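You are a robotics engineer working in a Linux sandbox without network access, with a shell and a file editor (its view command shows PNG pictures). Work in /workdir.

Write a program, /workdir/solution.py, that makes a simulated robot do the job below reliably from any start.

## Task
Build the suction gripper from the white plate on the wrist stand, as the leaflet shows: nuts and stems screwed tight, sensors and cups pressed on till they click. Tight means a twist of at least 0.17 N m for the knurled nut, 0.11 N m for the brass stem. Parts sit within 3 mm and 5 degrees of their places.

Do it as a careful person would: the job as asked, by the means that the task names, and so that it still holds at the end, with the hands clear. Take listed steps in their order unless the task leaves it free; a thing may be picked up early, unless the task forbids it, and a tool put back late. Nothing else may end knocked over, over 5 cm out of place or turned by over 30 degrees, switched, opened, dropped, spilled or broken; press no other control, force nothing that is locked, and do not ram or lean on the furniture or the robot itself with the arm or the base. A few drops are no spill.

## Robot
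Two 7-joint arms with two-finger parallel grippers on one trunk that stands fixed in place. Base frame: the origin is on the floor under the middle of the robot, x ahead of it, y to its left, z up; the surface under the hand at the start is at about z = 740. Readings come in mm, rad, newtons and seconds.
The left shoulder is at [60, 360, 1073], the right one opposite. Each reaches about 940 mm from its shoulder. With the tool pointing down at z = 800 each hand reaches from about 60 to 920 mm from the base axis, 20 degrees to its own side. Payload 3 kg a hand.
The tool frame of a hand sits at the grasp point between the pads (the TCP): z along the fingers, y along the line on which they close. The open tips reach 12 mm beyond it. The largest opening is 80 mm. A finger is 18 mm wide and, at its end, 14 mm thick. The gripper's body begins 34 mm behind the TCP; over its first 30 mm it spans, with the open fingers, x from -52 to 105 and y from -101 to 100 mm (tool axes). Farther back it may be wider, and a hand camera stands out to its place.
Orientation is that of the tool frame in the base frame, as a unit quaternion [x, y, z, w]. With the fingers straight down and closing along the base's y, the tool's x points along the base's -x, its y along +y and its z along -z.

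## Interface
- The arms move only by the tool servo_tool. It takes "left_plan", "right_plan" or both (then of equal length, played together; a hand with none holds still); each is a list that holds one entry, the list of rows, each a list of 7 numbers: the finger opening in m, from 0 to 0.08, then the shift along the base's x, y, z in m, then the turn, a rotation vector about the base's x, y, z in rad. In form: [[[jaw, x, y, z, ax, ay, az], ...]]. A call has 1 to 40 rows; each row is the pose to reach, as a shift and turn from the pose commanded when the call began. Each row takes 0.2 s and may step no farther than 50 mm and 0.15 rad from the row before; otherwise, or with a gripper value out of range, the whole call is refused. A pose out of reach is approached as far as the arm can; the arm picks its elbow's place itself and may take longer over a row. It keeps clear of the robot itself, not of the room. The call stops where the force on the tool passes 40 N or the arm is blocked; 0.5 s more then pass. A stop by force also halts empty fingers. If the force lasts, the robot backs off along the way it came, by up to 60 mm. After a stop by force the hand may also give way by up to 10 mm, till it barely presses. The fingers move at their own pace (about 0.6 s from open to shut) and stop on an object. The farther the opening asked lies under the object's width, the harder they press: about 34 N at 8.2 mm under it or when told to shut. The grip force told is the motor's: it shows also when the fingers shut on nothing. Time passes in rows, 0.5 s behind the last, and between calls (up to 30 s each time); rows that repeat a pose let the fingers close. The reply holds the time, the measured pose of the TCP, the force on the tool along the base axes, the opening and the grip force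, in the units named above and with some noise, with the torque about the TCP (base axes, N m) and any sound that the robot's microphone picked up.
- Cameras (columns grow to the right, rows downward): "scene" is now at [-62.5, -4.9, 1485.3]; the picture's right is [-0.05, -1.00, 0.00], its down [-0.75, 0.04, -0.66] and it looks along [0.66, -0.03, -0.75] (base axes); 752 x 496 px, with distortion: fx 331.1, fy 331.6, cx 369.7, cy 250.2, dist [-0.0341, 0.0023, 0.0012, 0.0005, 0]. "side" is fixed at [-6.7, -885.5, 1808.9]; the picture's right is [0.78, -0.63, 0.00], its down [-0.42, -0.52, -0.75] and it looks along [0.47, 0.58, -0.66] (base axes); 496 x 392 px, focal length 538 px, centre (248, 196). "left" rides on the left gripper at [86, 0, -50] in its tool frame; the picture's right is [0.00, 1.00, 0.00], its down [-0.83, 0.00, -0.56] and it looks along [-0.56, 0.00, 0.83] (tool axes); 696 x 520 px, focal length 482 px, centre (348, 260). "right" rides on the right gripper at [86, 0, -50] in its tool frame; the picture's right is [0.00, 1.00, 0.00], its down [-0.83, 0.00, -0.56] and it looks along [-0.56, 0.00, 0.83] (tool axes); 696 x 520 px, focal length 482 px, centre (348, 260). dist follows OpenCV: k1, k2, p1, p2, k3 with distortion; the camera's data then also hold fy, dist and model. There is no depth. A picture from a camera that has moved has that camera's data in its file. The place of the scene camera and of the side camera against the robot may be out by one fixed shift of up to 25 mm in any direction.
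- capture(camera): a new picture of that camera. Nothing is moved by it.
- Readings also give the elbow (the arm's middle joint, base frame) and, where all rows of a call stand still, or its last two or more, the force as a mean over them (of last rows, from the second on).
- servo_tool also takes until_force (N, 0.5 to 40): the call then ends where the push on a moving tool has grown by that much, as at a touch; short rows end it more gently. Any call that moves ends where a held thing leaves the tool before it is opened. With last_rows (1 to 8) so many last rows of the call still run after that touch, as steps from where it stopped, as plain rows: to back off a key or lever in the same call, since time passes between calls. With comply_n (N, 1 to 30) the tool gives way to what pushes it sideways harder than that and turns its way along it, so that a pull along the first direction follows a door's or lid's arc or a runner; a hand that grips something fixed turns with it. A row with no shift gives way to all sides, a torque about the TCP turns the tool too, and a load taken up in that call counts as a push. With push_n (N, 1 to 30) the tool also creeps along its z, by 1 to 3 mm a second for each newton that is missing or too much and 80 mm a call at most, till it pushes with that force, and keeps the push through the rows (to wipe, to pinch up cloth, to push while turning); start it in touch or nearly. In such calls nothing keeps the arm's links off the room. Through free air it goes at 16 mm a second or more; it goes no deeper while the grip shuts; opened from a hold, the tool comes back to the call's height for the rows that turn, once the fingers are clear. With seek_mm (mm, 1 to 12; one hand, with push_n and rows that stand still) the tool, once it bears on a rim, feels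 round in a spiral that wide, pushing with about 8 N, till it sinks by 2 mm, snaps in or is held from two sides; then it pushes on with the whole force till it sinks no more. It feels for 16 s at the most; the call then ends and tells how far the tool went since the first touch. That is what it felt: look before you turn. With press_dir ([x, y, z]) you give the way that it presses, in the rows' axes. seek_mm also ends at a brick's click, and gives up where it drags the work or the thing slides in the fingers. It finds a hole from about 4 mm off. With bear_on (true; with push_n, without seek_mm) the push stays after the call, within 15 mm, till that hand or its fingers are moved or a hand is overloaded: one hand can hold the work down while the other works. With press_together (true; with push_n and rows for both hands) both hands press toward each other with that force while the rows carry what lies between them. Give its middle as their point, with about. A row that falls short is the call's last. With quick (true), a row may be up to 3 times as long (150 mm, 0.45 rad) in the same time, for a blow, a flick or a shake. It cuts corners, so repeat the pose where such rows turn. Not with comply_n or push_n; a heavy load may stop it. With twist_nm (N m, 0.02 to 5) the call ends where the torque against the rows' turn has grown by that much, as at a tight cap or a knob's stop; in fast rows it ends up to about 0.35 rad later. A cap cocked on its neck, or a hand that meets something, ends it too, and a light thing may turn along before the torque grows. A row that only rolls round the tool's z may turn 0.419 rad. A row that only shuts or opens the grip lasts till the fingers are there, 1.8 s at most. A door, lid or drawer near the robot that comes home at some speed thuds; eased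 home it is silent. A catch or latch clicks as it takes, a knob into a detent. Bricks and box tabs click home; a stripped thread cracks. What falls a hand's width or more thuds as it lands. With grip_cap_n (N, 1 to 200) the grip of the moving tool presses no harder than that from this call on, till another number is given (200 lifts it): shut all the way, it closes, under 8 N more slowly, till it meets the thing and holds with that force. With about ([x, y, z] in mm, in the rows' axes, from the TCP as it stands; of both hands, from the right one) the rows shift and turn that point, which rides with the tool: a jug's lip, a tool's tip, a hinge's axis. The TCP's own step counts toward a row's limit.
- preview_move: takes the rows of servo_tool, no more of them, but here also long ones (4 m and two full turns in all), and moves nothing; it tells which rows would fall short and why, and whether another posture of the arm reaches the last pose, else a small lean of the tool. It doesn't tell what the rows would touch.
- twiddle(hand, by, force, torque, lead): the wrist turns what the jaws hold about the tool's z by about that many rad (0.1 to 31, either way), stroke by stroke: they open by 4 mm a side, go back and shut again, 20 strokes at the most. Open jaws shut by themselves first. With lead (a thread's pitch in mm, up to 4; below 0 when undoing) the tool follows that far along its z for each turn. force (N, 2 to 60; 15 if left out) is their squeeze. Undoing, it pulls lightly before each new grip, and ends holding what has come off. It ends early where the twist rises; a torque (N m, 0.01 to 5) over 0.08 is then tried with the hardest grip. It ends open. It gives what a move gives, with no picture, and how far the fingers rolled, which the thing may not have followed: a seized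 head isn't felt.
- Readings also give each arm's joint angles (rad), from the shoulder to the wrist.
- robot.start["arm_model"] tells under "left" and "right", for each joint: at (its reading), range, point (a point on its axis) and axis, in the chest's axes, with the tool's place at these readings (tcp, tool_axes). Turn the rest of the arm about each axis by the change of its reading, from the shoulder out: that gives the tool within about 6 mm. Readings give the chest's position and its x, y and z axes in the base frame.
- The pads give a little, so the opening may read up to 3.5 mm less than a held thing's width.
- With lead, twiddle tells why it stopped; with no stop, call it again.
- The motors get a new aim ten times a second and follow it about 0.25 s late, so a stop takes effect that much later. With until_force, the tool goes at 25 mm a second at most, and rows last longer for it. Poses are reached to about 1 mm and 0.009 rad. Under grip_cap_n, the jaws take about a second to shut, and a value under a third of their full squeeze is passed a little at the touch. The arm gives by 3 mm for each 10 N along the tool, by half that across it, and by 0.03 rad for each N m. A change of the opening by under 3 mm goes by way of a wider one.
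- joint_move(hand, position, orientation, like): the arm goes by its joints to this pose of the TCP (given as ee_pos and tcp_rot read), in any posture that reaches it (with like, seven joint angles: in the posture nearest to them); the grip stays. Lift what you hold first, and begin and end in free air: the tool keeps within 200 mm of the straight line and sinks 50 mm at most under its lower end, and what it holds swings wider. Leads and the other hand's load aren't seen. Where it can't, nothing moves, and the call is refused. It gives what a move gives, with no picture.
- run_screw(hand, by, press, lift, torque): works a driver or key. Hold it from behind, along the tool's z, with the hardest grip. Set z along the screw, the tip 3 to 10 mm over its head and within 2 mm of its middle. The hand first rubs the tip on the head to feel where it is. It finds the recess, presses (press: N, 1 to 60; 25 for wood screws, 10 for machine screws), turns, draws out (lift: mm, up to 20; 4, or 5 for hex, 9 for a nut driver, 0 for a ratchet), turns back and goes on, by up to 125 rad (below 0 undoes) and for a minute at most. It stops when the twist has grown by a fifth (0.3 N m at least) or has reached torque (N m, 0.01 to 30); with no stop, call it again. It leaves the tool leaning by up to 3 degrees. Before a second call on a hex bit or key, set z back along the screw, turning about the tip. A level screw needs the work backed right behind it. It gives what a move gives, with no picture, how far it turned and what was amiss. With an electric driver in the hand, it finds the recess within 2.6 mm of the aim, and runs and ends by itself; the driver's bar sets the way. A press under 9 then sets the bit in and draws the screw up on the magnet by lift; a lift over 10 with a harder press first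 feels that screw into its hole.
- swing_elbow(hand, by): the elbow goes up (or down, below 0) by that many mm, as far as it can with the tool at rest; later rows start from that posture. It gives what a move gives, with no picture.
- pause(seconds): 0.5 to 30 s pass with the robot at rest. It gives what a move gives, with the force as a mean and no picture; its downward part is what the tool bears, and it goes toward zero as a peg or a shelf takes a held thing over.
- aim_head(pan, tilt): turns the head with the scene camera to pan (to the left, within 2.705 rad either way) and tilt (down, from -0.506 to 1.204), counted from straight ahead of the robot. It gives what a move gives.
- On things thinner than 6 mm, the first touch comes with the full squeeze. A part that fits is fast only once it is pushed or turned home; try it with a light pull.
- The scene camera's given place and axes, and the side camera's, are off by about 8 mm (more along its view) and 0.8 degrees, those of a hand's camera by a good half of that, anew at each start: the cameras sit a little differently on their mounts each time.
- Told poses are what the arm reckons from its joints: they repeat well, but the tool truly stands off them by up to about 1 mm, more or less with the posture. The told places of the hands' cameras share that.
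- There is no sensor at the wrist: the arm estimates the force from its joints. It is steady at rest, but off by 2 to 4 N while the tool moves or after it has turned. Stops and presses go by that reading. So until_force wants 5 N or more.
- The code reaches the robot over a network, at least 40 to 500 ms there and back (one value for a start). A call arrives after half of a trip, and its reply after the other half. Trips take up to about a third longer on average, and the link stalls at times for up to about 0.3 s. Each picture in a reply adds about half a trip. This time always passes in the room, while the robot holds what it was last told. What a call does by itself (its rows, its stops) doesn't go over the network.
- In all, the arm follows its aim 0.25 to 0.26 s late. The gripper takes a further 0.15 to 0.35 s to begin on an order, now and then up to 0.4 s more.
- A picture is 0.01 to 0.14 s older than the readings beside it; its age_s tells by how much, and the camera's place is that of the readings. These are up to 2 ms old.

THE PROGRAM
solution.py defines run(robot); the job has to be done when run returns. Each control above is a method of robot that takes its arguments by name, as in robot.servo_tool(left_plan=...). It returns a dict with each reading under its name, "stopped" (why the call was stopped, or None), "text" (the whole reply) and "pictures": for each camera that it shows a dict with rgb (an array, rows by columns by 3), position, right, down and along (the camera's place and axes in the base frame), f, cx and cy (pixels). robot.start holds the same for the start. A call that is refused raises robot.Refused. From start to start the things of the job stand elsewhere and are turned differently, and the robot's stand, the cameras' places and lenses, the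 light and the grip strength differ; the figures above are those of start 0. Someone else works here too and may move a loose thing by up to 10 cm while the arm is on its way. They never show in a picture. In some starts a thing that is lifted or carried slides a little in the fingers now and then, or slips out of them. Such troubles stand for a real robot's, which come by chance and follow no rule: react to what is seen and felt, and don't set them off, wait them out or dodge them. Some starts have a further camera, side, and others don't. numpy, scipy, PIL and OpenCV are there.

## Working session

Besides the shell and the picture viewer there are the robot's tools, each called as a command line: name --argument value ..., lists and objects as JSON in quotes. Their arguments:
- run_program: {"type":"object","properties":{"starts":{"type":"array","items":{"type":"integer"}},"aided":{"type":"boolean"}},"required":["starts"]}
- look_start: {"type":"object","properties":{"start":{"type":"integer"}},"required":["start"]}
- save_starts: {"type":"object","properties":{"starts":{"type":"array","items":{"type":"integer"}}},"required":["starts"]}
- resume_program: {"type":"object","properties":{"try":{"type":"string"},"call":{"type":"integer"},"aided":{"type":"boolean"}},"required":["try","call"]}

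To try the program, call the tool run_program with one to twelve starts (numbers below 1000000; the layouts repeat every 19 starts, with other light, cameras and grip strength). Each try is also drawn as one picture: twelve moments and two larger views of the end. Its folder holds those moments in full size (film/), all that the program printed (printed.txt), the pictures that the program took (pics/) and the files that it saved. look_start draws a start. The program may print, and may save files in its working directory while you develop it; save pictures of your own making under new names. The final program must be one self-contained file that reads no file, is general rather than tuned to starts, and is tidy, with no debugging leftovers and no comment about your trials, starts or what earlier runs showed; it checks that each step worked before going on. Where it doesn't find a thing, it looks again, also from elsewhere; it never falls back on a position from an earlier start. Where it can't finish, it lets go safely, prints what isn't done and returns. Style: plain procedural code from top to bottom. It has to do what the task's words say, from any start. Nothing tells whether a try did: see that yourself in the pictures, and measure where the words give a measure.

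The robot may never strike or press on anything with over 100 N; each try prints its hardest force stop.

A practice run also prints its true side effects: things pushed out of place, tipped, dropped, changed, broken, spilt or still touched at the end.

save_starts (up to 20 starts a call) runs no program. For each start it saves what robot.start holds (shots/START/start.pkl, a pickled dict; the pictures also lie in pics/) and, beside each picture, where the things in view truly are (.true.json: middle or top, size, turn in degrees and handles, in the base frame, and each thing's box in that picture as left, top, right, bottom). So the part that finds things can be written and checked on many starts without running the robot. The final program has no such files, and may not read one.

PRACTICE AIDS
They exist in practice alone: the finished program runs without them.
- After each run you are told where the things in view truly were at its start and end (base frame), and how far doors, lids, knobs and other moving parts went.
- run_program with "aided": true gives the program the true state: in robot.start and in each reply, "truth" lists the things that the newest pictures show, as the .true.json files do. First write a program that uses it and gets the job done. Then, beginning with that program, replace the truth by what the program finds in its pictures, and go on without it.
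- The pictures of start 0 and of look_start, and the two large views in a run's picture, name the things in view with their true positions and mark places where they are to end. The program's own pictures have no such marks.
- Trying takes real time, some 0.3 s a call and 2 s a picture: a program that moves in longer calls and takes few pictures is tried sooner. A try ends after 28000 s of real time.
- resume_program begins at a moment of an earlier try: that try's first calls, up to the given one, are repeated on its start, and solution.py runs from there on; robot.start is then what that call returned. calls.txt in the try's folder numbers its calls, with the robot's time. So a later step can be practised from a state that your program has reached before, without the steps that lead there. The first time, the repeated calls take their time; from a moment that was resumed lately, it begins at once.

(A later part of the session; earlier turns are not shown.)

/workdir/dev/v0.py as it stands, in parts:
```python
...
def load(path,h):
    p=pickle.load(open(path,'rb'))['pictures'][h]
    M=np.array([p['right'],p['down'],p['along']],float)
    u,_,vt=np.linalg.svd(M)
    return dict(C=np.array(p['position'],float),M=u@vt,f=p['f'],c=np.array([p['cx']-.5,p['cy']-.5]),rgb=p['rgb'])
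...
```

run_program --starts '[0,2,4,7,8,9,10,11,12,15,16,17]' --aided true

```text
start 0: the program ran to its end; ended at 59 s after 43 calls; force stops 0; side effects: none; picture: runs/009_start0/film.png
truly, at the start (base frame, mm): spacer block middle [708.0, -378.0, 749.0], turned -37.0 degrees; white tool plate middle [520.0, -100.0, 756.0], turned -90.0 degrees; knurled nut middle [554.0, 322.0, 747.0], turned 35.0 degrees; knurled nut middle [431.0, -103.0, 747.0], turned 70.0 degrees; brass stem middle [588.0, 63.0, 757.0], turned 93.0 degrees; brass stem middle [731.0, 90.0, 757.0], turned -7.0 degrees; brass stem middle [443.0, 230.0, 757.0], turned 15.0 degrees; brass stem middle [769.0, -49.0, 757.0], turned -20.0 degrees; part sensor middle [750.0, -91.0, 762.0], turned -29.0 degrees; part sensor middle [734.0, 355.0, 762.0], turned -154.0 degrees; suction cup middle [644.0, -272.0, 755.0], turned -127.0 degrees; suction cup middle [514.0, -337.0, 755.0], turned 83.0 degrees; suction cup middle [754.0, -200.0, 755.0], turned -4.0 degrees; suction cup middle [796.0, -465.0, 755.0], turned -170.0 degrees; stem holder middle [640.0, 205.0, 748.0], turned -90.0 degrees; plate rest middle [520.0, -100.0, 746.0], turned -90.0 degrees
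truly, at the end (base frame, mm): spacer block middle [708.0, -378.0, 749.0], turned -37.0 degrees; white tool plate middle [520.0, -100.0, 756.0], turned -90.0 degrees; knurled nut middle [554.0, 322.0, 747.0], turned 35.0 degrees; knurled nut middle [431.0, -103.0, 747.0], turned 70.0 degrees; brass stem middle [588.0, 63.0, 757.0], turned 93.0 degrees; brass stem middle [731.0, 90.0, 757.0], turned -7.0 degrees; brass stem middle [443.0, 230.0, 757.0], turned 15.0 degrees; brass stem middle [769.0, -49.0, 757.0], turned -20.0 degrees; part sensor middle [750.0, -91.0, 762.0], turned -29.0 degrees; part sensor middle [734.0, 355.0, 762.0], turned -154.0 degrees; suction cup middle [644.0, -272.0, 755.0], turned -127.0 degrees; suction cup middle [514.0, -337.0, 755.0], turned 83.0 degrees; suction cup middle [754.0, -200.0, 755.0], turned -4.0 degrees; suction cup middle [796.0, -465.0, 755.0], turned -170.0 degrees; plate rest middle [520.0, -100.0, 746.0], turned -90.0 degrees; stem holder middle [640.0, 205.0, 748.0], turned -90.0 degrees

start 2: the program ran to its end; ended at 58 s after 43 calls; force stops 0; side effects: none; picture: runs/009_start2/film.png
truly, at the start (base frame, mm): spacer block middle [749.0, -256.0, 749.0], turned -171.0 degrees; white tool plate middle [541.0, -219.0, 756.0], turned -93.0 degrees; knurled nut middle [476.0, 172.0, 747.0], turned -9.0 degrees; knurled nut middle [686.0, 6.0, 747.0], turned -52.0 degrees; brass stem middle [783.0, -132.0, 757.0], turned 68.0 degrees; brass stem middle [414.0, -116.0, 757.0], turned -109.0 degrees; brass stem middle [519.0, 282.0, 757.0], turned 43.0 degrees; brass stem middle [550.0, 40.0, 757.0], turned -38.0 degrees; part sensor middle [796.0, 266.0, 762.0], turned -100.0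 degrees; part sensor middle [737.0, 106.0, 762.0], turned 51.0 degrees; suction cup middle [668.0, -440.0, 755.0], turned -94.0 degrees; suction cup middle [736.0, -519.0, 755.0], turned 1.0 degrees; suction cup middle [630.0, -286.0, 755.0], turned 36.0 degrees; suction cup middle [583.0, -533.0, 755.0], turned -9.0 degrees; plate rest middle [541.0, -219.0, 746.0], turned -93.0 degrees; stem holder middle [640.0, 155.0, 748.0], turned -90.0 degrees
truly, at the end (base frame, mm): spacer block middle [749.0, -256.0, 749.0], turned -171.0 degrees; white tool plate middle [541.0, -219.0, 756.0], turned -93.0 degrees; knurled nut middle [476.0, 172.0, 747.0], turned -9.0 degrees; knurled nut middle [686.0, 6.0, 747.0], turned -52.0 degrees; brass stem middle [783.0, -132.0, 757.0], turned 68.0 degrees; brass stem middle [414.0, -116.0, 757.0], turned -109.0 degrees; brass stem middle [519.0, 282.0, 757.0], turned 43.0 degrees; brass stem middle [550.0, 40.0, 757.0], turned -38.0 degrees; part sensor middle [796.0, 266.0, 762.0], turned -100.0 degrees; part sensor middle [737.0, 106.0, 762.0], turned 51.0 degrees; suction cup middle [668.0, -440.0, 755.0], turned -94.0 degrees; suction cup middle [736.0, -519.0, 755.0], turned 1.0 degrees; suction cup middle [630.0, -286.0, 755.0], turned 36.0 degrees; suction cup middle [583.0, -533.0, 755.0], turned -9.0 degrees; plate rest middle [541.0, -219.0, 746.0], turned -93.0 degrees; leaflet middle [937.0, -246.0, 873.0], turned -95.0 degrees

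start 4: the program ran to its end; ended at 58 s after 43 calls; force stops 0; side effects: none; picture: runs/009_start4/film.png
truly, at the start (base frame, mm): spacer block middle [613.0, -165.0, 749.0], turned 94.0 degrees; white tool plate middle [513.0, -77.0, 756.0], turned -90.0 degrees; knurled nut middle [436.0, 158.0, 747.0], turned -151.0 degrees; knurled nut middle [530.0, 152.0, 747.0], turned -77.0 degrees; brass stem middle [873.0, 232.0, 757.0], turned 23.0 degrees; brass stem middle [726.0, 461.0, 757.0], turned 123.0 degrees; brass stem middle [523.0, 380.0, 757.0], turned 27.0 degrees; brass stem middle [692.0, 108.0, 757.0], turned -147.0 degrees; part sensor middle [724.0, 242.0, 748.0], turned -103.0 degrees; part sensor middle [443.0, 208.0, 762.0], turned 142.0 degrees; suction cup middle [697.0, -166.0, 755.0], turned 74.0 degrees; suction cup middle [763.0, -49.0, 755.0], turned -8.0 degrees; suction cup middle [639.0, -296.0, 755.0], turned -75.0 degrees; suction cup middle [734.0, -338.0, 755.0], turned -126.0 degrees; plate rest middle [513.0, -77.0, 746.0], turned -90.0 degrees; stem holder middle [646.0, 314.0, 748.0], turned -102.0 degrees
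truly, at the end (base frame, mm): spacer block middle [613.0, -165.0, 749.0], turned 94.0 degrees; white tool plate middle [513.0, -77.0, 756.0], turned -90.0 degrees; knurled nut middle [436.0, 158.0, 747.0], turned -151.0 degrees; knurled nut middle [530.0, 152.0, 747.0], turned -77.0 degrees; brass stem middle [873.0, 232.0, 757.0], turned 23.0 degrees; brass stem middle [726.0, 461.0, 757.0], turned 123.0 degrees; brass stem middle [523.0, 380.0, 757.0], turned 27.0 degrees; brass stem middle [692.0, 108.0, 757.0], turned -147.0 degrees; part sensor middle [724.0, 242.0, 748.0], turned -103.0 degrees; part sensor middle [443.0, 208.0, 762.0], turned 142.0 degrees; suction cup middle [697.0, -166.0, 755.0], turned 74.0 degrees; suction cup middle [763.0, -49.0, 755.0], turned -8.0 degrees; suction cup middle [639.0, -296.0, 755.0], turned -75.0 degrees; suction cup middle [734.0, -338.0, 755.0], turned -126.0 degrees; plate rest middle [513.0, -77.0, 746.0], turned -90.0 degrees; leaflet middle [917.0, -24.0, 873.0], turned -86.0 degrees

start 7: the program ran to its end; ended at 56 s after 43 calls; force stops 0; side effects: none; picture: runs/009_start7/film.png
truly, at the start (base frame, mm): spacer block middle [653.0, -466.0, 749.0], turned -36.0 degrees; white tool plate middle [547.0, -161.0, 756.0], turned -89.0 degrees; knurled nut middle [650.0, 9.0, 747.0], turned -146.0 degrees; knurled nut middle [468.0, 72.0, 747.0], turned -10.0 degrees; brass stem middle [789.0, 113.0, 757.0], turned -156.0 degrees; brass stem middle [710.0, -32.0, 767.0], turned 90.0 degrees; brass stem middle [818.0, 19.0, 757.0], turned -90.0 degrees; brass stem middle [795.0, -157.0, 757.0], turned 107.0 degrees; part sensor middle [588.0, 258.0, 762.0], turned 147.0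 degrees; part sensor middle [713.0, 47.0, 762.0], turned -39.0 degrees; suction cup middle [719.0, -345.0, 755.0], turned -102.0 degrees; suction cup middle [643.0, -308.0, 755.0], turned -86.0 degrees; suction cup middle [696.0, -234.0, 755.0], turned 106.0 degrees; suction cup middle [632.0, -212.0, 755.0], turned -153.0 degrees; plate rest middle [547.0, -161.0, 746.0], turned -89.0 degrees
truly, at the end (base frame, mm): spacer block middle [653.0, -466.0, 749.0], turned -36.0 degrees; white tool plate middle [547.0, -161.0, 756.0], turned -89.0 degrees; knurled nut middle [650.0, 9.0, 747.0], turned -146.0 degrees; knurled nut middle [468.0, 72.0, 747.0], turned -10.0 degrees; brass stem middle [789.0, 113.0, 757.0], turned -156.0 degrees; brass stem middle [710.0, -32.0, 767.0], turned 90.0 degrees; brass stem middle [818.0, 19.0, 757.0], turned -90.0 degrees; brass stem middle [795.0, -157.0, 757.0], turned 107.0 degrees; part sensor middle [588.0, 258.0, 762.0], turned 147.0 degrees; part sensor middle [713.0, 47.0, 762.0], turned -39.0 degrees; suction cup middle [719.0, -345.0, 755.0], turned -102.0 degrees; suction cup middle [643.0, -308.0, 755.0], turned -86.0 degrees; suction cup middle [696.0, -234.0, 755.0], turned 106.0 degrees; suction cup middle [632.0, -212.0, 755.0], turned -153.0 degrees; plate rest middle [547.0, -161.0, 746.0], turned -89.0 degrees; leaflet middle [984.0, -152.0, 873.0], turned -87.0 degrees

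start 8: the program ran to its end; ended at 70 s after 43 calls; force stops 0; side effects: none; picture: runs/009_start8/film.png
truly, at the start (base frame, mm): spacer block middle [687.0, -320.0, 749.0], turned -40.0 degrees; white tool plate middle [495.0, -132.0, 756.0], turned -105.0 degrees; knurled nut middle [541.0, 96.0, 747.0], turned -65.0 degrees; knurled nut middle [768.0, -5.0, 747.0], turned 32.0 degrees; brass stem middle [772.0, 281.0, 749.0], turned -3.0 degrees; brass stem middle [745.0, -53.0, 757.0], turned -158.0 degrees; brass stem middle [552.0, 181.0, 757.0], turned 88.0 degrees; brass stem middle [605.0, -62.0, 757.0], turned -44.0 degrees; part sensor middle [779.0, -103.0, 762.0], turned 40.0 degrees; part sensor middle [456.0, 96.0, 762.0], turned -23.0 degrees; suction cup middle [778.0, -583.0, 755.0], turned -103.0 degrees; suction cup middle [685.0, -495.0, 755.0], turned 10.0 degrees; suction cup middle [749.0, -475.0, 755.0], turned 95.0 degrees; suction cup middle [794.0, -155.0, 755.0], turned 160.0 degrees; stem holder middle [737.0, 173.0, 748.0], turned -113.0 degrees; plate rest middle [495.0, -132.0, 746.0], turned -105.0 degrees
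truly, at the end (base frame, mm): spacer block middle [687.0, -320.0, 749.0], turned -40.0 degrees; white tool plate middle [495.0, -132.0, 756.0], turned -105.0 degrees; knurled nut middle [541.0, 96.0, 747.0], turned -65.0 degrees; knurled nut middle [768.0, -5.0, 747.0], turned 32.0 degrees; brass stem middle [772.0, 281.0, 749.0], turned -3.0 degrees; brass stem middle [745.0, -53.0, 757.0], turned -158.0 degrees; brass stem middle [552.0, 181.0, 757.0], turned 88.0 degrees; brass stem middle [605.0, -62.0, 757.0], turned -44.0 degrees; part sensor middle [779.0, -103.0, 762.0], turned 40.0 degrees; part sensor middle [456.0, 96.0, 762.0], turned -23.0 degrees; suction cup middle [778.0, -583.0, 755.0], turned -103.0 degrees; suction cup middle [685.0, -495.0, 755.0], turned 10.0 degrees; suction cup middle [749.0, -475.0, 755.0], turned 95.0 degrees; suction cup middle [794.0, -155.0, 755.0], turned 160.0 degrees; plate rest middle [495.0, -132.0, 746.0], turned -105.0 degrees

start 9: the program ran to its end; ended at 67 s after 43 calls; force stops 0; side effects: none; picture: runs/009_start9/film.png
truly, at the start (base frame, mm): spacer block middle [852.0, -281.0, 749.0], turned -173.0 degrees; white tool plate middle [520.0, 58.0, 756.0], turned -90.0 degrees; knurled nut middle [453.0, 159.0, 747.0], turned 149.0 degrees; knurled nut middle [743.0, 193.0, 747.0], turned -43.0 degrees; brass stem middle [628.0, 476.0, 757.0], turned -160.0 degrees; brass stem middle [404.0, 145.0, 757.0], turned -177.0 degrees; brass stem middle [607.0, 162.0, 757.0], turned -142.0 degrees; brass stem middle [791.0, 190.0, 757.0], turned -124.0 degrees; part sensor middle [660.0, 173.0, 762.0], turned -74.0 degrees; part sensor middle [772.0, 377.0, 762.0], turned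 0.0 degrees; suction cup middle [424.0, -94.0, 755.0], turned -20.0 degrees; suction cup middle [661.0, -120.0, 755.0], turned 121.0 degrees; suction cup middle [531.0, -192.0, 755.0], turned 56.0 degrees; suction cup middle [563.0, -337.0, 755.0], turned 101.0 degrees; stem holder middle [640.0, 355.0, 748.0], turned -90.0 degrees; plate rest middle [520.0, 58.0, 746.0], turned -90.0 degrees
truly, at the end (base frame, mm): spacer block middle [852.0, -281.0, 749.0], turned -173.0 degrees; white tool plate middle [520.0, 58.0, 756.0], turned -90.0 degrees; knurled nut middle [453.0, 159.0, 747.0], turned 149.0 degrees; knurled nut middle [743.0, 193.0, 747.0], turned -43.0 degrees; brass stem middle [628.0, 476.0, 757.0], turned -160.0 degrees; brass stem middle [404.0, 145.0, 757.0], turned -177.0 degrees; brass stem middle [607.0, 162.0, 757.0], turned -142.0 degrees; brass stem middle [791.0, 190.0, 757.0], turned -124.0 degrees; part sensor middle [660.0, 173.0, 762.0], turned -74.0 degrees; part sensor middle [772.0, 377.0, 762.0], turned 0.0 degrees; suction cup middle [424.0, -94.0, 755.0], turned -20.0 degrees; suction cup middle [661.0, -120.0, 755.0], turned 121.0 degrees; suction cup middle [531.0, -192.0, 755.0], turned 56.0 degrees; suction cup middle [563.0, -337.0, 755.0], turned 101.0 degrees; plate rest middle [520.0, 58.0, 746.0], turned -90.0 degrees; stem holder middle [640.0, 355.0, 748.0], turned -90.0 degrees

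start 10: the program ran to its end; ended at 63 s after 43 calls; force stops 0; side effects: none; picture: runs/009_start10/film.png
truly, at the start (base frame, mm): spacer block middle [518.0, -420.0, 749.0], turned -17.0 degrees; white tool plate middle [607.0, -175.0, 756.0], turned -84.0 degrees; knurled nut middle [477.0, -42.0, 747.0], turned 175.0 degrees; knurled nut middle [737.0, 75.0, 747.0], turned -42.0 degrees; brass stem middle [567.0, 163.0, 757.0], turned 118.0 degrees; brass stem middle [793.0, 21.0, 757.0], turned 48.0 degrees; brass stem middle [785.0, 198.0, 757.0], turned 5.0 degrees; brass stem middle [853.0, 248.0, 757.0], turned -137.0 degrees; part sensor middle [722.0, 356.0, 762.0], turned -130.0 degrees; part sensor middle [800.0, 142.0, 762.0], turned -123.0 degrees; suction cup middle [714.0, -256.0, 755.0], turned -167.0 degrees; suction cup middle [608.0, -533.0, 755.0], turned 103.0 degrees; suction cup middle [828.0, -218.0, 755.0], turned 155.0 degrees; suction cup middle [814.0, -132.0, 755.0], turned -42.0 degrees; stem holder middle [690.0, 205.0, 748.0], turned -90.0 degrees; plate rest middle [607.0, -175.0, 746.0], turned -84.0 degrees
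truly, at the end (base frame, mm): spacer block middle [518.0, -420.0, 749.0], turned -17.0 degrees; white tool plate middle [607.0, -175.0, 756.0], turned -84.0 degrees; knurled nut middle [477.0, -42.0, 747.0], turned 175.0 degrees; knurled nut middle [737.0, 75.0, 747.0], turned -42.0 degrees; brass stem middle [567.0, 163.0, 757.0], turned 118.0 degrees; brass stem middle [793.0, 21.0, 757.0], turned 48.0 degrees; brass stem middle [785.0, 198.0, 757.0], turned 5.0 degrees; brass stem middle [853.0, 248.0, 757.0], turned -137.0 degrees; part sensor middle [722.0, 356.0, 762.0], turned -130.0 degrees; part sensor middle [800.0, 142.0, 762.0], turned -123.0 degrees; suction cup middle [714.0, -256.0, 755.0], turned -167.0 degrees; suction cup middle [608.0, -533.0, 755.0], turned 103.0 degrees; suction cup middle [828.0, -218.0, 755.0], turned 155.0 degrees; suction cup middle [814.0, -132.0, 755.0], turned -42.0 degrees; plate rest middle [607.0, -175.0, 746.0], turned -84.0 degrees; leaflet middle [989.0, -49.0, 873.0], turned -86.0 degrees

start 11: the program ran to its end; ended at 64 s after 43 calls; force stops 0; side effects: none; picture: runs/009_start11/film.png
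truly, at the start (base frame, mm): spacer block middle [713.0, -557.0, 749.0], turned -173.0 degrees; white tool plate middle [551.0, -79.0, 756.0], turned -91.0 degrees; knurled nut middle [543.0, 167.0, 747.0], turned 22.0 degrees; knurled nut middle [797.0, 134.0, 747.0], turned -163.0 degrees; brass stem middle [663.0, 276.0, 757.0], turned -125.0 degrees; brass stem middle [810.0, -202.0, 757.0], turned -34.0 degrees; brass stem middle [470.0, 196.0, 757.0], turned -74.0 degrees; brass stem middle [716.0, -35.0, 757.0], turned 26.0 degrees; part sensor middle [598.0, 193.0, 762.0], turned -112.0 degrees; part sensor middle [519.0, 216.0, 762.0], turned 134.0 degrees; suction cup middle [651.0, -244.0, 755.0], turned 7.0 degrees; suction cup middle [698.0, -475.0, 755.0], turned -133.0 degrees; suction cup middle [772.0, -359.0, 755.0], turned -21.0 degrees; suction cup middle [479.0, -416.0, 755.0], turned 96.0 degrees; stem holder middle [690.0, 155.0, 748.0], turned -90.0 degrees; plate rest middle [551.0, -79.0, 746.0], turned -91.0 degrees
truly, at the end (base frame, mm): spacer block middle [713.0, -557.0, 749.0], turned -173.0 degrees; white tool plate middle [551.0, -79.0, 756.0], turned -91.0 degrees; knurled nut middle [543.0, 167.0, 747.0], turned 22.0 degrees; knurled nut middle [797.0, 134.0, 747.0], turned -163.0 degrees; brass stem middle [663.0, 276.0, 757.0], turned -125.0 degrees; brass stem middle [810.0, -202.0, 757.0], turned -34.0 degrees; brass stem middle [470.0, 196.0, 757.0], turned -74.0 degrees; brass stem middle [716.0, -35.0, 757.0], turned 26.0 degrees; part sensor middle [598.0, 193.0, 762.0], turned -112.0 degrees; part sensor middle [519.0, 216.0, 762.0], turned 134.0 degrees; suction cup middle [651.0, -244.0, 755.0], turned 7.0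 degrees; suction cup middle [698.0, -475.0, 755.0], turned -133.0 degrees; suction cup middle [772.0, -359.0, 755.0], turned -21.0 degrees; suction cup middle [479.0, -416.0, 755.0], turned 96.0 degrees; plate rest middle [551.0, -79.0, 746.0], turned -91.0 degrees; stem holder middle [690.0, 155.0, 748.0], turned -90.0 degrees

start 12: the program ran to its end; ended at 70 s after 43 calls; force stops 0; side effects: none; picture: runs/009_start12/film.png
truly, at the start (base frame, mm): spacer block middle [744.0, -211.0, 749.0], turned -77.0 degrees; white tool plate middle [520.0, 50.0, 756.0], turned -90.0 degrees; knurled nut middle [480.0, 376.0, 747.0], turned -104.0 degrees; knurled nut middle [463.0, 263.0, 747.0], turned 93.0 degrees; brass stem middle [668.0, 100.0, 767.0], turned 17.0 degrees; brass stem middle [453.0, 189.0, 757.0], turned -8.0 degrees; brass stem middle [528.0, 425.0, 757.0], turned 105.0 degrees; brass stem middle [603.0, 158.0, 757.0], turned -124.0 degrees; part sensor middle [669.0, 164.0, 762.0], turned 164.0 degrees; part sensor middle [770.0, -10.0, 762.0], turned 7.0 degrees; suction cup middle [726.0, 82.0, 755.0], turned 155.0 degrees; suction cup middle [711.0, -100.0, 755.0], turned -88.0 degrees; suction cup middle [438.0, -316.0, 755.0], turned -6.0 degrees; suction cup middle [626.0, -72.0, 755.0], turned -13.0 degrees; stem holder middle [640.0, 355.0, 748.0], turned -90.0 degrees; plate rest middle [520.0, 50.0, 746.0], turned -90.0 degrees
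truly, at the end (base frame, mm): spacer block middle [744.0, -211.0, 749.0], turned -77.0 degrees; white tool plate middle [520.0, 50.0, 756.0], turned -90.0 degrees; knurled nut middle [480.0, 376.0, 747.0], turned -104.0 degrees; knurled nut middle [463.0, 263.0, 747.0], turned 93.0 degrees; brass stem middle [668.0, 100.0, 767.0], turned 17.0 degrees; brass stem middle [453.0, 189.0, 757.0], turned -8.0 degrees; brass stem middle [528.0, 425.0, 757.0], turned 105.0 degrees; brass stem middle [603.0, 158.0, 757.0], turned -124.0 degrees; part sensor middle [669.0, 164.0, 762.0], turned 164.0 degrees; part sensor middle [770.0, -10.0, 762.0], turned 7.0 degrees; suction cup middle [726.0, 82.0, 755.0], turned 155.0 degrees; suction cup middle [711.0, -100.0, 755.0], turned -88.0 degrees; suction cup middle [438.0, -316.0, 755.0], turned -6.0 degrees; suction cup middle [626.0, -72.0, 755.0], turned -13.0 degrees; plate rest middle [520.0, 50.0, 746.0], turned -90.0 degrees; leaflet middle [912.0, -26.0, 873.0], turned -87.0 degrees

start 15: the program ran to its end; ended at 65 s after 43 calls; force stops 0; side effects: none; picture: runs/009_start15/film.png
truly, at the start (base frame, mm): spacer block middle [749.0, -239.0, 749.0], turned 121.0 degrees; white tool plate middle [604.0, 13.0, 756.0], turned -94.0 degrees; knurled nut middle [793.0, 119.0, 747.0], turned 129.0 degrees; knurled nut middle [730.0, 160.0, 747.0], turned 174.0 degrees; brass stem middle [484.0, 125.0, 757.0], turned -159.0 degrees; brass stem middle [858.0, 432.0, 757.0], turned -139.0 degrees; brass stem middle [567.0, 310.0, 757.0], turned 106.0 degrees; brass stem middle [784.0, 57.0, 757.0], turned -83.0 degrees; part sensor middle [504.0, 47.0, 762.0], turned 107.0 degrees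; part sensor middle [879.0, 356.0, 762.0], turned 142.0 degrees; suction cup middle [803.0, -114.0, 755.0], turned 21.0 degrees; suction cup middle [779.0, -443.0, 755.0], turned -147.0 degrees; suction cup middle [468.0, -77.0, 755.0], turned -31.0 degrees; suction cup middle [659.0, -225.0, 755.0], turned -8.0 degrees; stem holder middle [690.0, 305.0, 748.0], turned -90.0 degrees; plate rest middle [604.0, 13.0, 746.0], turned -94.0 degrees
truly, at the end (base frame, mm): spacer block middle [749.0, -239.0, 749.0], turned 121.0 degrees; white tool plate middle [604.0, 13.0, 756.0], turned -94.0 degrees; knurled nut middle [793.0, 119.0, 747.0], turned 129.0 degrees; knurled nut middle [730.0, 160.0, 747.0], turned 174.0 degrees; brass stem middle [484.0, 125.0, 757.0], turned -159.0 degrees; brass stem middle [858.0, 432.0, 757.0], turned -139.0 degrees; brass stem middle [567.0, 310.0, 757.0], turned 106.0 degrees; brass stem middle [784.0, 57.0, 757.0], turned -83.0 degrees; part sensor middle [504.0, 47.0, 762.0], turned 107.0 degrees; part sensor middle [879.0, 356.0, 762.0], turned 142.0 degrees; suction cup middle [803.0, -114.0, 755.0], turned 21.0 degrees; suction cup middle [779.0, -443.0, 755.0], turned -147.0 degrees; suction cup middle [468.0, -77.0, 755.0], turned -31.0 degrees; suction cup middle [659.0, -225.0, 755.0], turned -8.0 degrees; plate rest middle [604.0, 13.0, 746.0], turned -94.0 degrees; leaflet middle [953.0, 113.0, 873.0], turned -87.0 degrees

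start 16: the program ran to its end; ended at 55 s after 43 calls; force stops 0; side effects: none; picture: runs/009_start16/film.png
truly, at the start (base frame, mm): spacer block middle [512.0, -252.0, 749.0], turned -158.0 degrees; white tool plate middle [548.0, 45.0, 756.0], turned -92.0 degrees; knurled nut middle [531.0, 361.0, 747.0], turned -78.0 degrees; knurled nut middle [468.0, 290.0, 747.0], turned 68.0 degrees; brass stem middle [760.0, 147.0, 757.0], turned 103.0 degrees; brass stem middle [687.0, 98.0, 767.0], turned 178.0 degrees; brass stem middle [777.0, 324.0, 757.0], turned -43.0 degrees; brass stem middle [781.0, 235.0, 757.0], turned -157.0 degrees; part sensor middle [635.0, 221.0, 762.0], turned 3.0 degrees; part sensor middle [802.0, 102.0, 762.0], turned -7.0 degrees; suction cup middle [441.0, -41.0, 755.0], turned 19.0 degrees; suction cup middle [679.0, -93.0, 755.0], turned -72.0 degrees; suction cup middle [692.0, -237.0, 755.0], turned -130.0 degrees; suction cup middle [608.0, -271.0, 755.0], turned 144.0 degrees; plate rest middle [548.0, 45.0, 746.0], turned -92.0 degrees; stem holder middle [640.0, 355.0, 748.0], turned -90.0 degrees
truly, at the end (base frame, mm): spacer block middle [512.0, -252.0, 749.0], turned -158.0 degrees; white tool plate middle [548.0, 45.0, 756.0], turned -92.0 degrees; knurled nut middle [531.0, 361.0, 747.0], turned -78.0 degrees; knurled nut middle [468.0, 290.0, 747.0], turned 68.0 degrees; brass stem middle [760.0, 147.0, 757.0], turned 103.0 degrees; brass stem middle [687.0, 98.0, 767.0], turned 178.0 degrees; brass stem middle [777.0, 324.0, 757.0], turned -43.0 degrees; brass stem middle [781.0, 235.0, 757.0], turned -157.0 degrees; part sensor middle [635.0, 221.0, 762.0], turned 3.0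 degrees; part sensor middle [802.0, 102.0, 762.0], turned -7.0 degrees; suction cup middle [441.0, -41.0, 755.0], turned 19.0 degrees; suction cup middle [679.0, -93.0, 755.0], turned -72.0 degrees; suction cup middle [692.0, -237.0, 755.0], turned -130.0 degrees; suction cup middle [608.0, -271.0, 755.0], turned 144.0 degrees; plate rest middle [548.0, 45.0, 746.0], turned -92.0 degrees; leaflet middle [938.0, 58.0, 873.0], turned -94.0 degrees

start 17: the program ran to its end; ended at 54 s after 43 calls; force stops 0; side effects: none; picture: runs/009_start17/film.png
truly, at the start (base frame, mm): spacer block middle [682.0, -478.0, 749.0], turned -139.0 degrees; white tool plate middle [567.0, -113.0, 756.0], turned -90.0 degrees; knurled nut middle [787.0, 257.0, 747.0], turned 14.0 degrees; knurled nut middle [858.0, 187.0, 747.0], turned 156.0 degrees; brass stem middle [498.0, 124.0, 757.0], turned -36.0 degrees; brass stem middle [790.0, -142.0, 749.0], turned 109.0 degrees; brass stem middle [776.0, 55.0, 757.0], turned 43.0 degrees; brass stem middle [638.0, -111.0, 757.0], turned -163.0 degrees; part sensor middle [568.0, 151.0, 762.0], turned 162.0 degrees; part sensor middle [674.0, 8.0, 762.0], turned -1.0 degrees; suction cup middle [722.0, -393.0, 755.0], turned 86.0 degrees; suction cup middle [816.0, -176.0, 755.0], turned 76.0 degrees; suction cup middle [669.0, -275.0, 755.0], turned 14.0 degrees; suction cup middle [787.0, -244.0, 755.0], turned -117.0 degrees; stem holder middle [690.0, 205.0, 748.0], turned -90.0 degrees; plate rest middle [567.0, -113.0, 746.0], turned -90.0 degrees
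truly, at the end (base frame, mm): spacer block middle [682.0, -478.0, 749.0], turned -139.0 degrees; white tool plate middle [567.0, -113.0, 756.0], turned -90.0 degrees; knurled nut middle [787.0, 257.0, 747.0], turned 14.0 degrees; knurled nut middle [858.0, 187.0, 747.0], turned 156.0 degrees; brass stem middle [498.0, 124.0, 757.0], turned -36.0 degrees; brass stem middle [790.0, -142.0, 749.0], turned 109.0 degrees; brass stem middle [776.0, 55.0, 757.0], turned 43.0 degrees; brass stem middle [638.0, -111.0, 757.0], turned -163.0 degrees; part sensor middle [568.0, 151.0, 762.0], turned 162.0 degrees; part sensor middle [674.0, 8.0, 762.0], turned -1.0 degrees; suction cup middle [722.0, -393.0, 755.0], turned 86.0 degrees; suction cup middle [816.0, -176.0, 755.0], turned 76.0 degrees; suction cup middle [669.0, -275.0, 755.0], turned 14.0 degrees; suction cup middle [787.0, -244.0, 755.0], turned -117.0 degrees; plate rest middle [567.0, -113.0, 746.0], turned -90.0 degrees; stem holder middle [690.0, 205.0, 748.0], turned -90.0 degrees
```

```bash
cd /workdir; ls -l --time-style=full-iso runs/*/film.png | awk '{print $7,$9}'; df -h . | tail -1
```

```text
00:00:00.000000000 runs/003_start0/film.png
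00:00:00.000000000 runs/004_start0/film.png
00:00:00.000000000 runs/005_start0/film.png
00:00:00.000000000 runs/006_start0/film.png
00:00:00.000000000 runs/007_start0/film.png
00:00:00.000000000 runs/008_start0/film.png
00:00:00.000000000 runs/009_start0/film.png
00:00:00.000000000 runs/009_start10/film.png
00:00:00.000000000 runs/009_start11/film.png
00:00:00.000000000 runs/009_start12/film.png
00:00:00.000000000 runs/009_start15/film.png
00:00:00.000000000 runs/009_start16/film.png
00:00:00.000000000 runs/009_start17/film.png
00:00:00.000000000 runs/009_start2/film.png
00:00:00.000000000 runs/009_start4/film.png
00:00:00.000000000 runs/009_start7/film.png
00:00:00.000000000 runs/009_start8/film.png
00:00:00.000000000 runs/009_start9/film.png
/dev/vda        252G  2.1G   80G   3% /
```

```bash
cd /workdir
python3 -c "
import cv2,numpy as np,pickle
from scipy.spatial.transform import Rotation as Rot
np.set_printoptions(precision=2,suppress=True,linewidth=200)
ims=[]
for s in (12,17):
  for h in ('left','right'):
    A=[]
    for n in [f'sv_{h}{i}' for i in range(6)]+[f'cal_{h}{i}' for i in range(4)]:
        r=pickle.load(open(f'runs/009_start{s}/{n}.pkl','rb')); p=r['pictures'][h]; d=r['reading']
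        R=Rot.from_quat(d[h+'_tcp_rot']).inv()
        A.append(R.apply(np.array(p['position'])-d[h+'_ee_pos']))
        if s==12: ims.append(cv2.resize(p['rgb'],None,fx=.5,fy=.5,interpolation=cv2.INTER_AREA)); print(n,d[h+'_ee_pos'],d[h+'_joint angles'],[k for k in d if 'short' in k])
    print(np.mean(A,0),np.std(A,0))
cv2.imwrite('/tmp/b.png',np.vstack([np.hstack(ims[i*5:i*5+5]) for i in range(4)])[...,::-1])
"
```

```text
sv_left0 [444.6, 419.8, 1099.9] [-0.03, -0.377, -0.098, 2.354, -0.065, 1.374, -0.101] []
sv_left1 [585.5, 419.6, 1100.6] [-0.014, 0.054, -0.094, 1.89, -0.016, 1.41, -0.099] []
sv_left2 [714.8, 420.4, 1099.0] [-0.026, 0.49, -0.084, 1.276, 0.019, 1.585, -0.11] []
sv_left3 [700.5, 150.7, 1100.5] [0.269, 0.553, 0.045, 1.175, 0.033, 1.613, 0.309] []
sv_left4 [584.6, 149.3, 1099.4] [0.288, 0.152, 0.072, 1.768, 0.072, 1.417, 0.34] []
sv_left5 [445.1, 150.3, 1099.8] [0.33, -0.237, 0.12, 2.224, 0.12, 1.346, 0.408] []
cal_left0 [520.3, 104.6, 930.4] [0.342, 0.14, 0.164, 2.292, -0.033, 0.712, 0.531] []
cal_left1 [519.9, 105.2, 900.1] [0.483, 0.199, 0.023, 2.306, -0.007, 0.641, 2.084] []
cal_left2 [519.7, 104.9, 859.9] [0.283, 0.293, 0.215, 2.307, -0.117, 0.552, 0.581] []
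cal_left3 [519.8, 105.2, 900.1] [0.042, 0.22, 0.459, 2.306, -0.157, 0.644, -0.955] []
[ 85.81  -0.11 -50.11] [0.24 0.24 0.33]
sv_right0 [444.9, -420.1, 1099.9] [-0.08, -0.375, -0.052, 2.354, -0.051, 1.374, -0.11] []
sv_right1 [584.7, -419.8, 1100.0] [-0.063, 0.051, -0.044, 1.895, -0.019, 1.407, -0.101] []
sv_right2 [715.3, -421.4, 1101.5] [-0.061, 0.492, -0.037, 1.265, -0.002, 1.592, -0.094] []
sv_right3 [699.9, -150.6, 1098.6] [0.232, 0.552, 0.093, 1.185, 0.021, 1.604, 0.309] []
sv_right4 [585.7, -148.2, 1099.8] [0.25, 0.162, 0.117, 1.754, 0.054, 1.426, 0.351] []
sv_right5 [444.2, -150.4, 1100.6] [0.288, -0.243, 0.159, 2.225, 0.129, 1.349, 0.403] []
cal_right0 [519.7, -4.9, 929.4] [0.403, 0.286, 0.26, 2.093, -0.098, 0.771, 0.721] []
cal_right1 [520.5, -5.1, 900.3] [1.094, 0.368, -0.449, 2.093, 0.246, 0.731, 2.065] []
cal_right2 [520.2, -4.7, 860.3] [0.803, 0.41, -0.145, 2.115, 0.099, 0.611, 0.585] []
cal_right3 [519.5, -4.4, 899.7] [0.538, 0.333, 0.124, 2.103, -0.072, 0.709, -0.864] []
[ 86.57  -0.17 -50.42] [0.28 0.48 0.2 ]
[ 85.99  -0.46 -49.79] [0.48 0.4  0.16]
[ 86.69   0.4  -50.42] [0.34 0.49 0.36]
```

View /tmp/b.png

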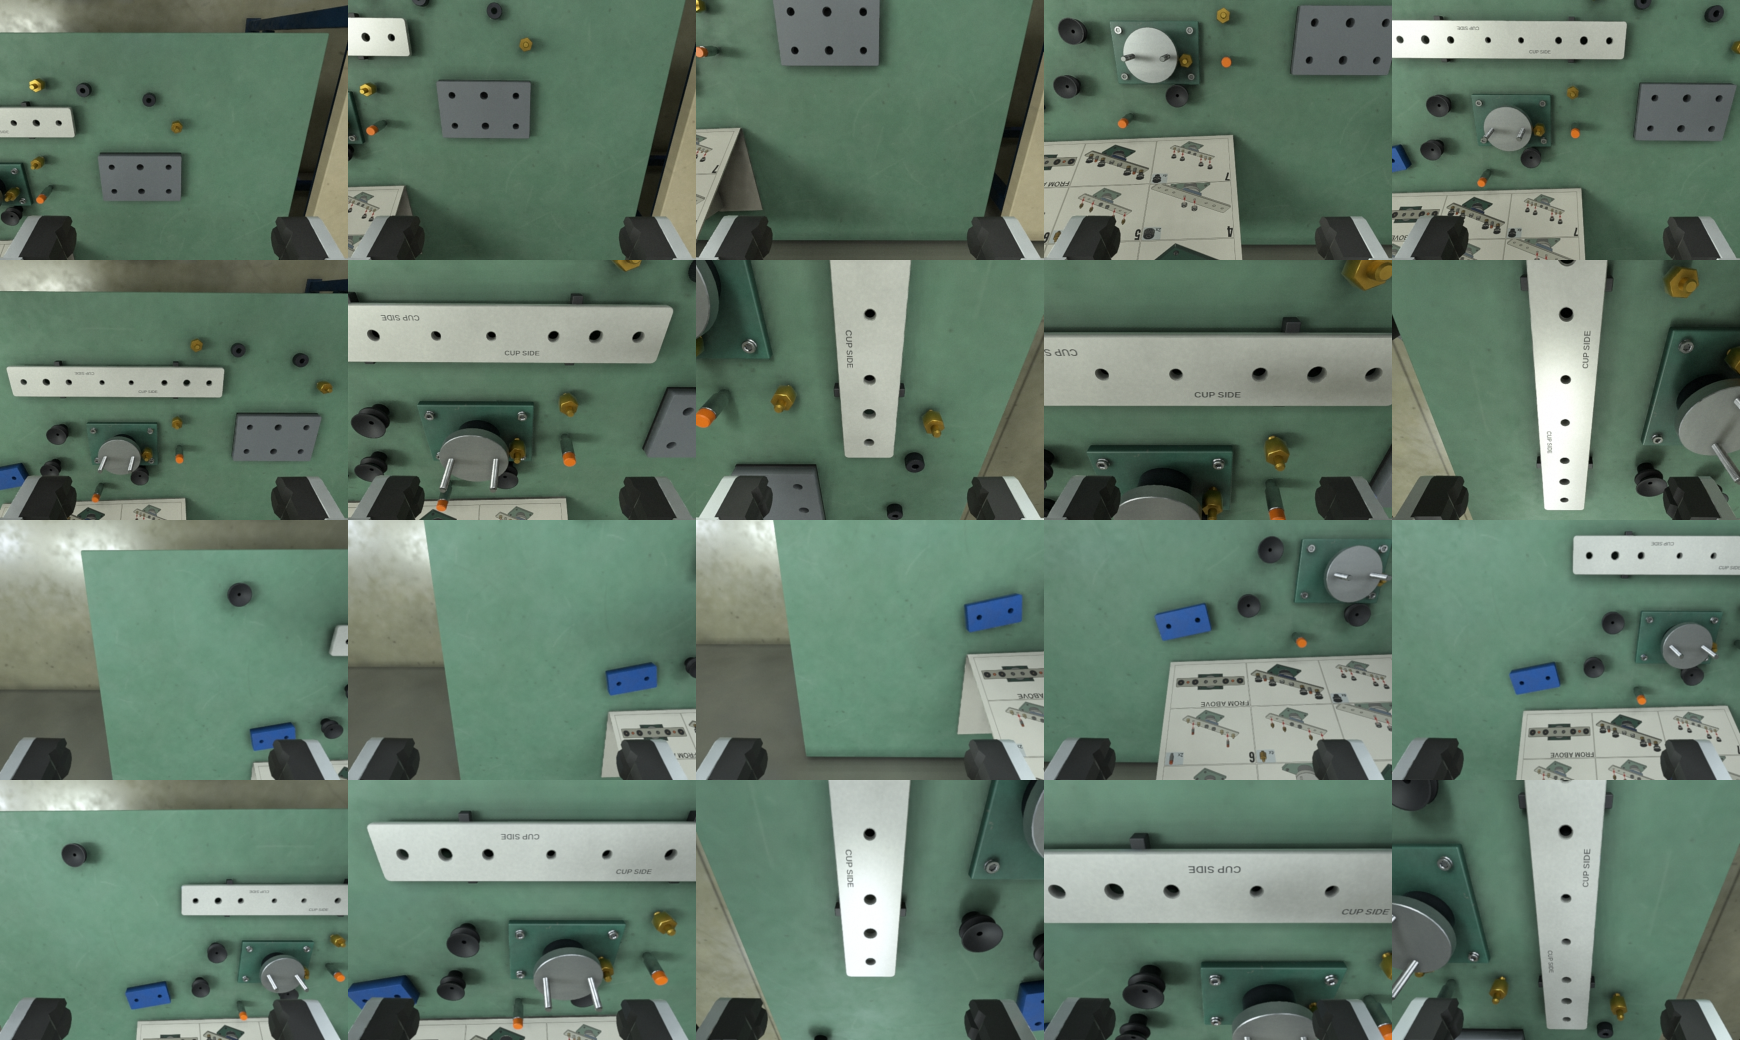

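```bash
cd /workdir; python3 -c "
import cv2,numpy as np,pickle
from scipy.spatial.transform import Rotation as Rot
np.set_printoptions(precision=1,suppress=True,linewidth=220)
for s in (0,12,17):
  for h in ('left','right'):
    A=[]
    d=pickle.load(open(f'shots/{s}/start.pkl','rb')); L=[(d['pictures'][h],d)]
    for n in [f'sv_{h}{i}' for i in range(6)]+[f'cal_{h}{i}' for i in range(4)]:
        r=pickle.load(open(f'runs/009_start{s}/{n}.pkl','rb')); L.append((r['pictures'][h],r['reading']))
    for p,d in L:
        M=np.array([p['right'],p['down'],p['along']]); x=-.8269*M[1]-.5623*M[2]; z=-.5623*M[1]+.8269*M[2]
        A.append(np.array(p['position'])-86*x+50*z-d[h+'_ee_pos'])
    print(s,h);print(np.array(A).T)
import glob
for j in (80,50,30,16,0):
    p=pickle.load(open(f'runs/005_start0/jaw{j}.pkl','rb'))['pictures']['left'];M=np.array([p['right'],p['down'],p['along']]); x=-.8269*M[1]-.5623*M[2]; z=-.5623*M[1]+.8269*M[2];print(np.array(p['position'])-86*x+50*z-[560.6,20.2,859.6])
"
```

```text
0 left
[[-0.9  0.2 -0.3 -0.2 -0.9 -0.4 -0.2 -0.8  0.  -1.  -0.3]
 [-0.2 -0.6 -0.5 -0.8 -1.2 -0.6  0.  -0.  -0.1 -0.3  0.2]
 [-0.2 -0.6 -0.7 -1.3 -0.5  0.1 -0.1  0.1  0.3  0.  -0. ]]
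0 right
[[ 0.4  0.8  0.5  1.7  0.5  0.9  0.4  0.5  0.1  0.8  0.6]
 [ 0.4  0.7  0.6  0.5  0.5  0.6  0.6 -0.2  0.8  0.7  0.7]
 [ 0.5  0.5 -0.4 -1.7  0.6  0.3  0.4  0.7  0.7  0.5  0.5]]
12 left
[[-0.   0.6  0.2  0.1  0.2 -0.1  0.4  0.2  0.  -0.   0.4]
 [-0.3 -0.2  0.1 -0.  -1.  -0.  -0.1  0.2 -0.1  0.2  0.2]
 [ 0.1 -0.1 -0.7  0.3 -0.3  0.3 -0.   0.1 -0.   0.1  0. ]]
12 right
[[-0.7 -0.8 -0.7 -0.7 -0.6 -0.4 -0.4 -0.3 -0.7 -1.1 -0.6]
 [-0.1  0.1 -0.  -0.3 -0.3 -0.  -0.2  0.1  0.1 -0.1 -0.4]
 [ 0.3  0.3  0.5  0.2  0.5  0.5  0.3  0.7  0.5  0.6  0.3]]
17 left
[[-0.1  0.7  0.5  0.5 -0.1  0.4 -0.4 -0.2 -0.  -0.4  0.3]
 [-0.3 -1.2 -0.3 -0.3 -1.  -0.2 -0.4 -0.5 -0.8 -0.7 -0. ]
 [-0.1 -0.  -0.4 -0.5 -0.1 -0.3 -0.1 -0.   0.  -0.1 -0.1]]
17 right
[[-0.6 -0.6 -0.5 -0.8 -0.5 -0.9 -0.5 -0.9 -0.8 -0.6 -0.6]
 [ 0.7  0.9  0.6  0.2  0.9  0.6  0.3  0.7  0.8  0.5  0.2]
 [ 0.4  0.8  0.3  1.3  0.4  1.   0.5  0.5  0.4  0.5 -0.3]]
[-0.8 -0.5  0.1]
[-0.8 -0.5  0.1]
[-0.8 -0.5  0.1]
[-0.8 -0.5  0.1]
[-0.8 -0.5  0.1]
```

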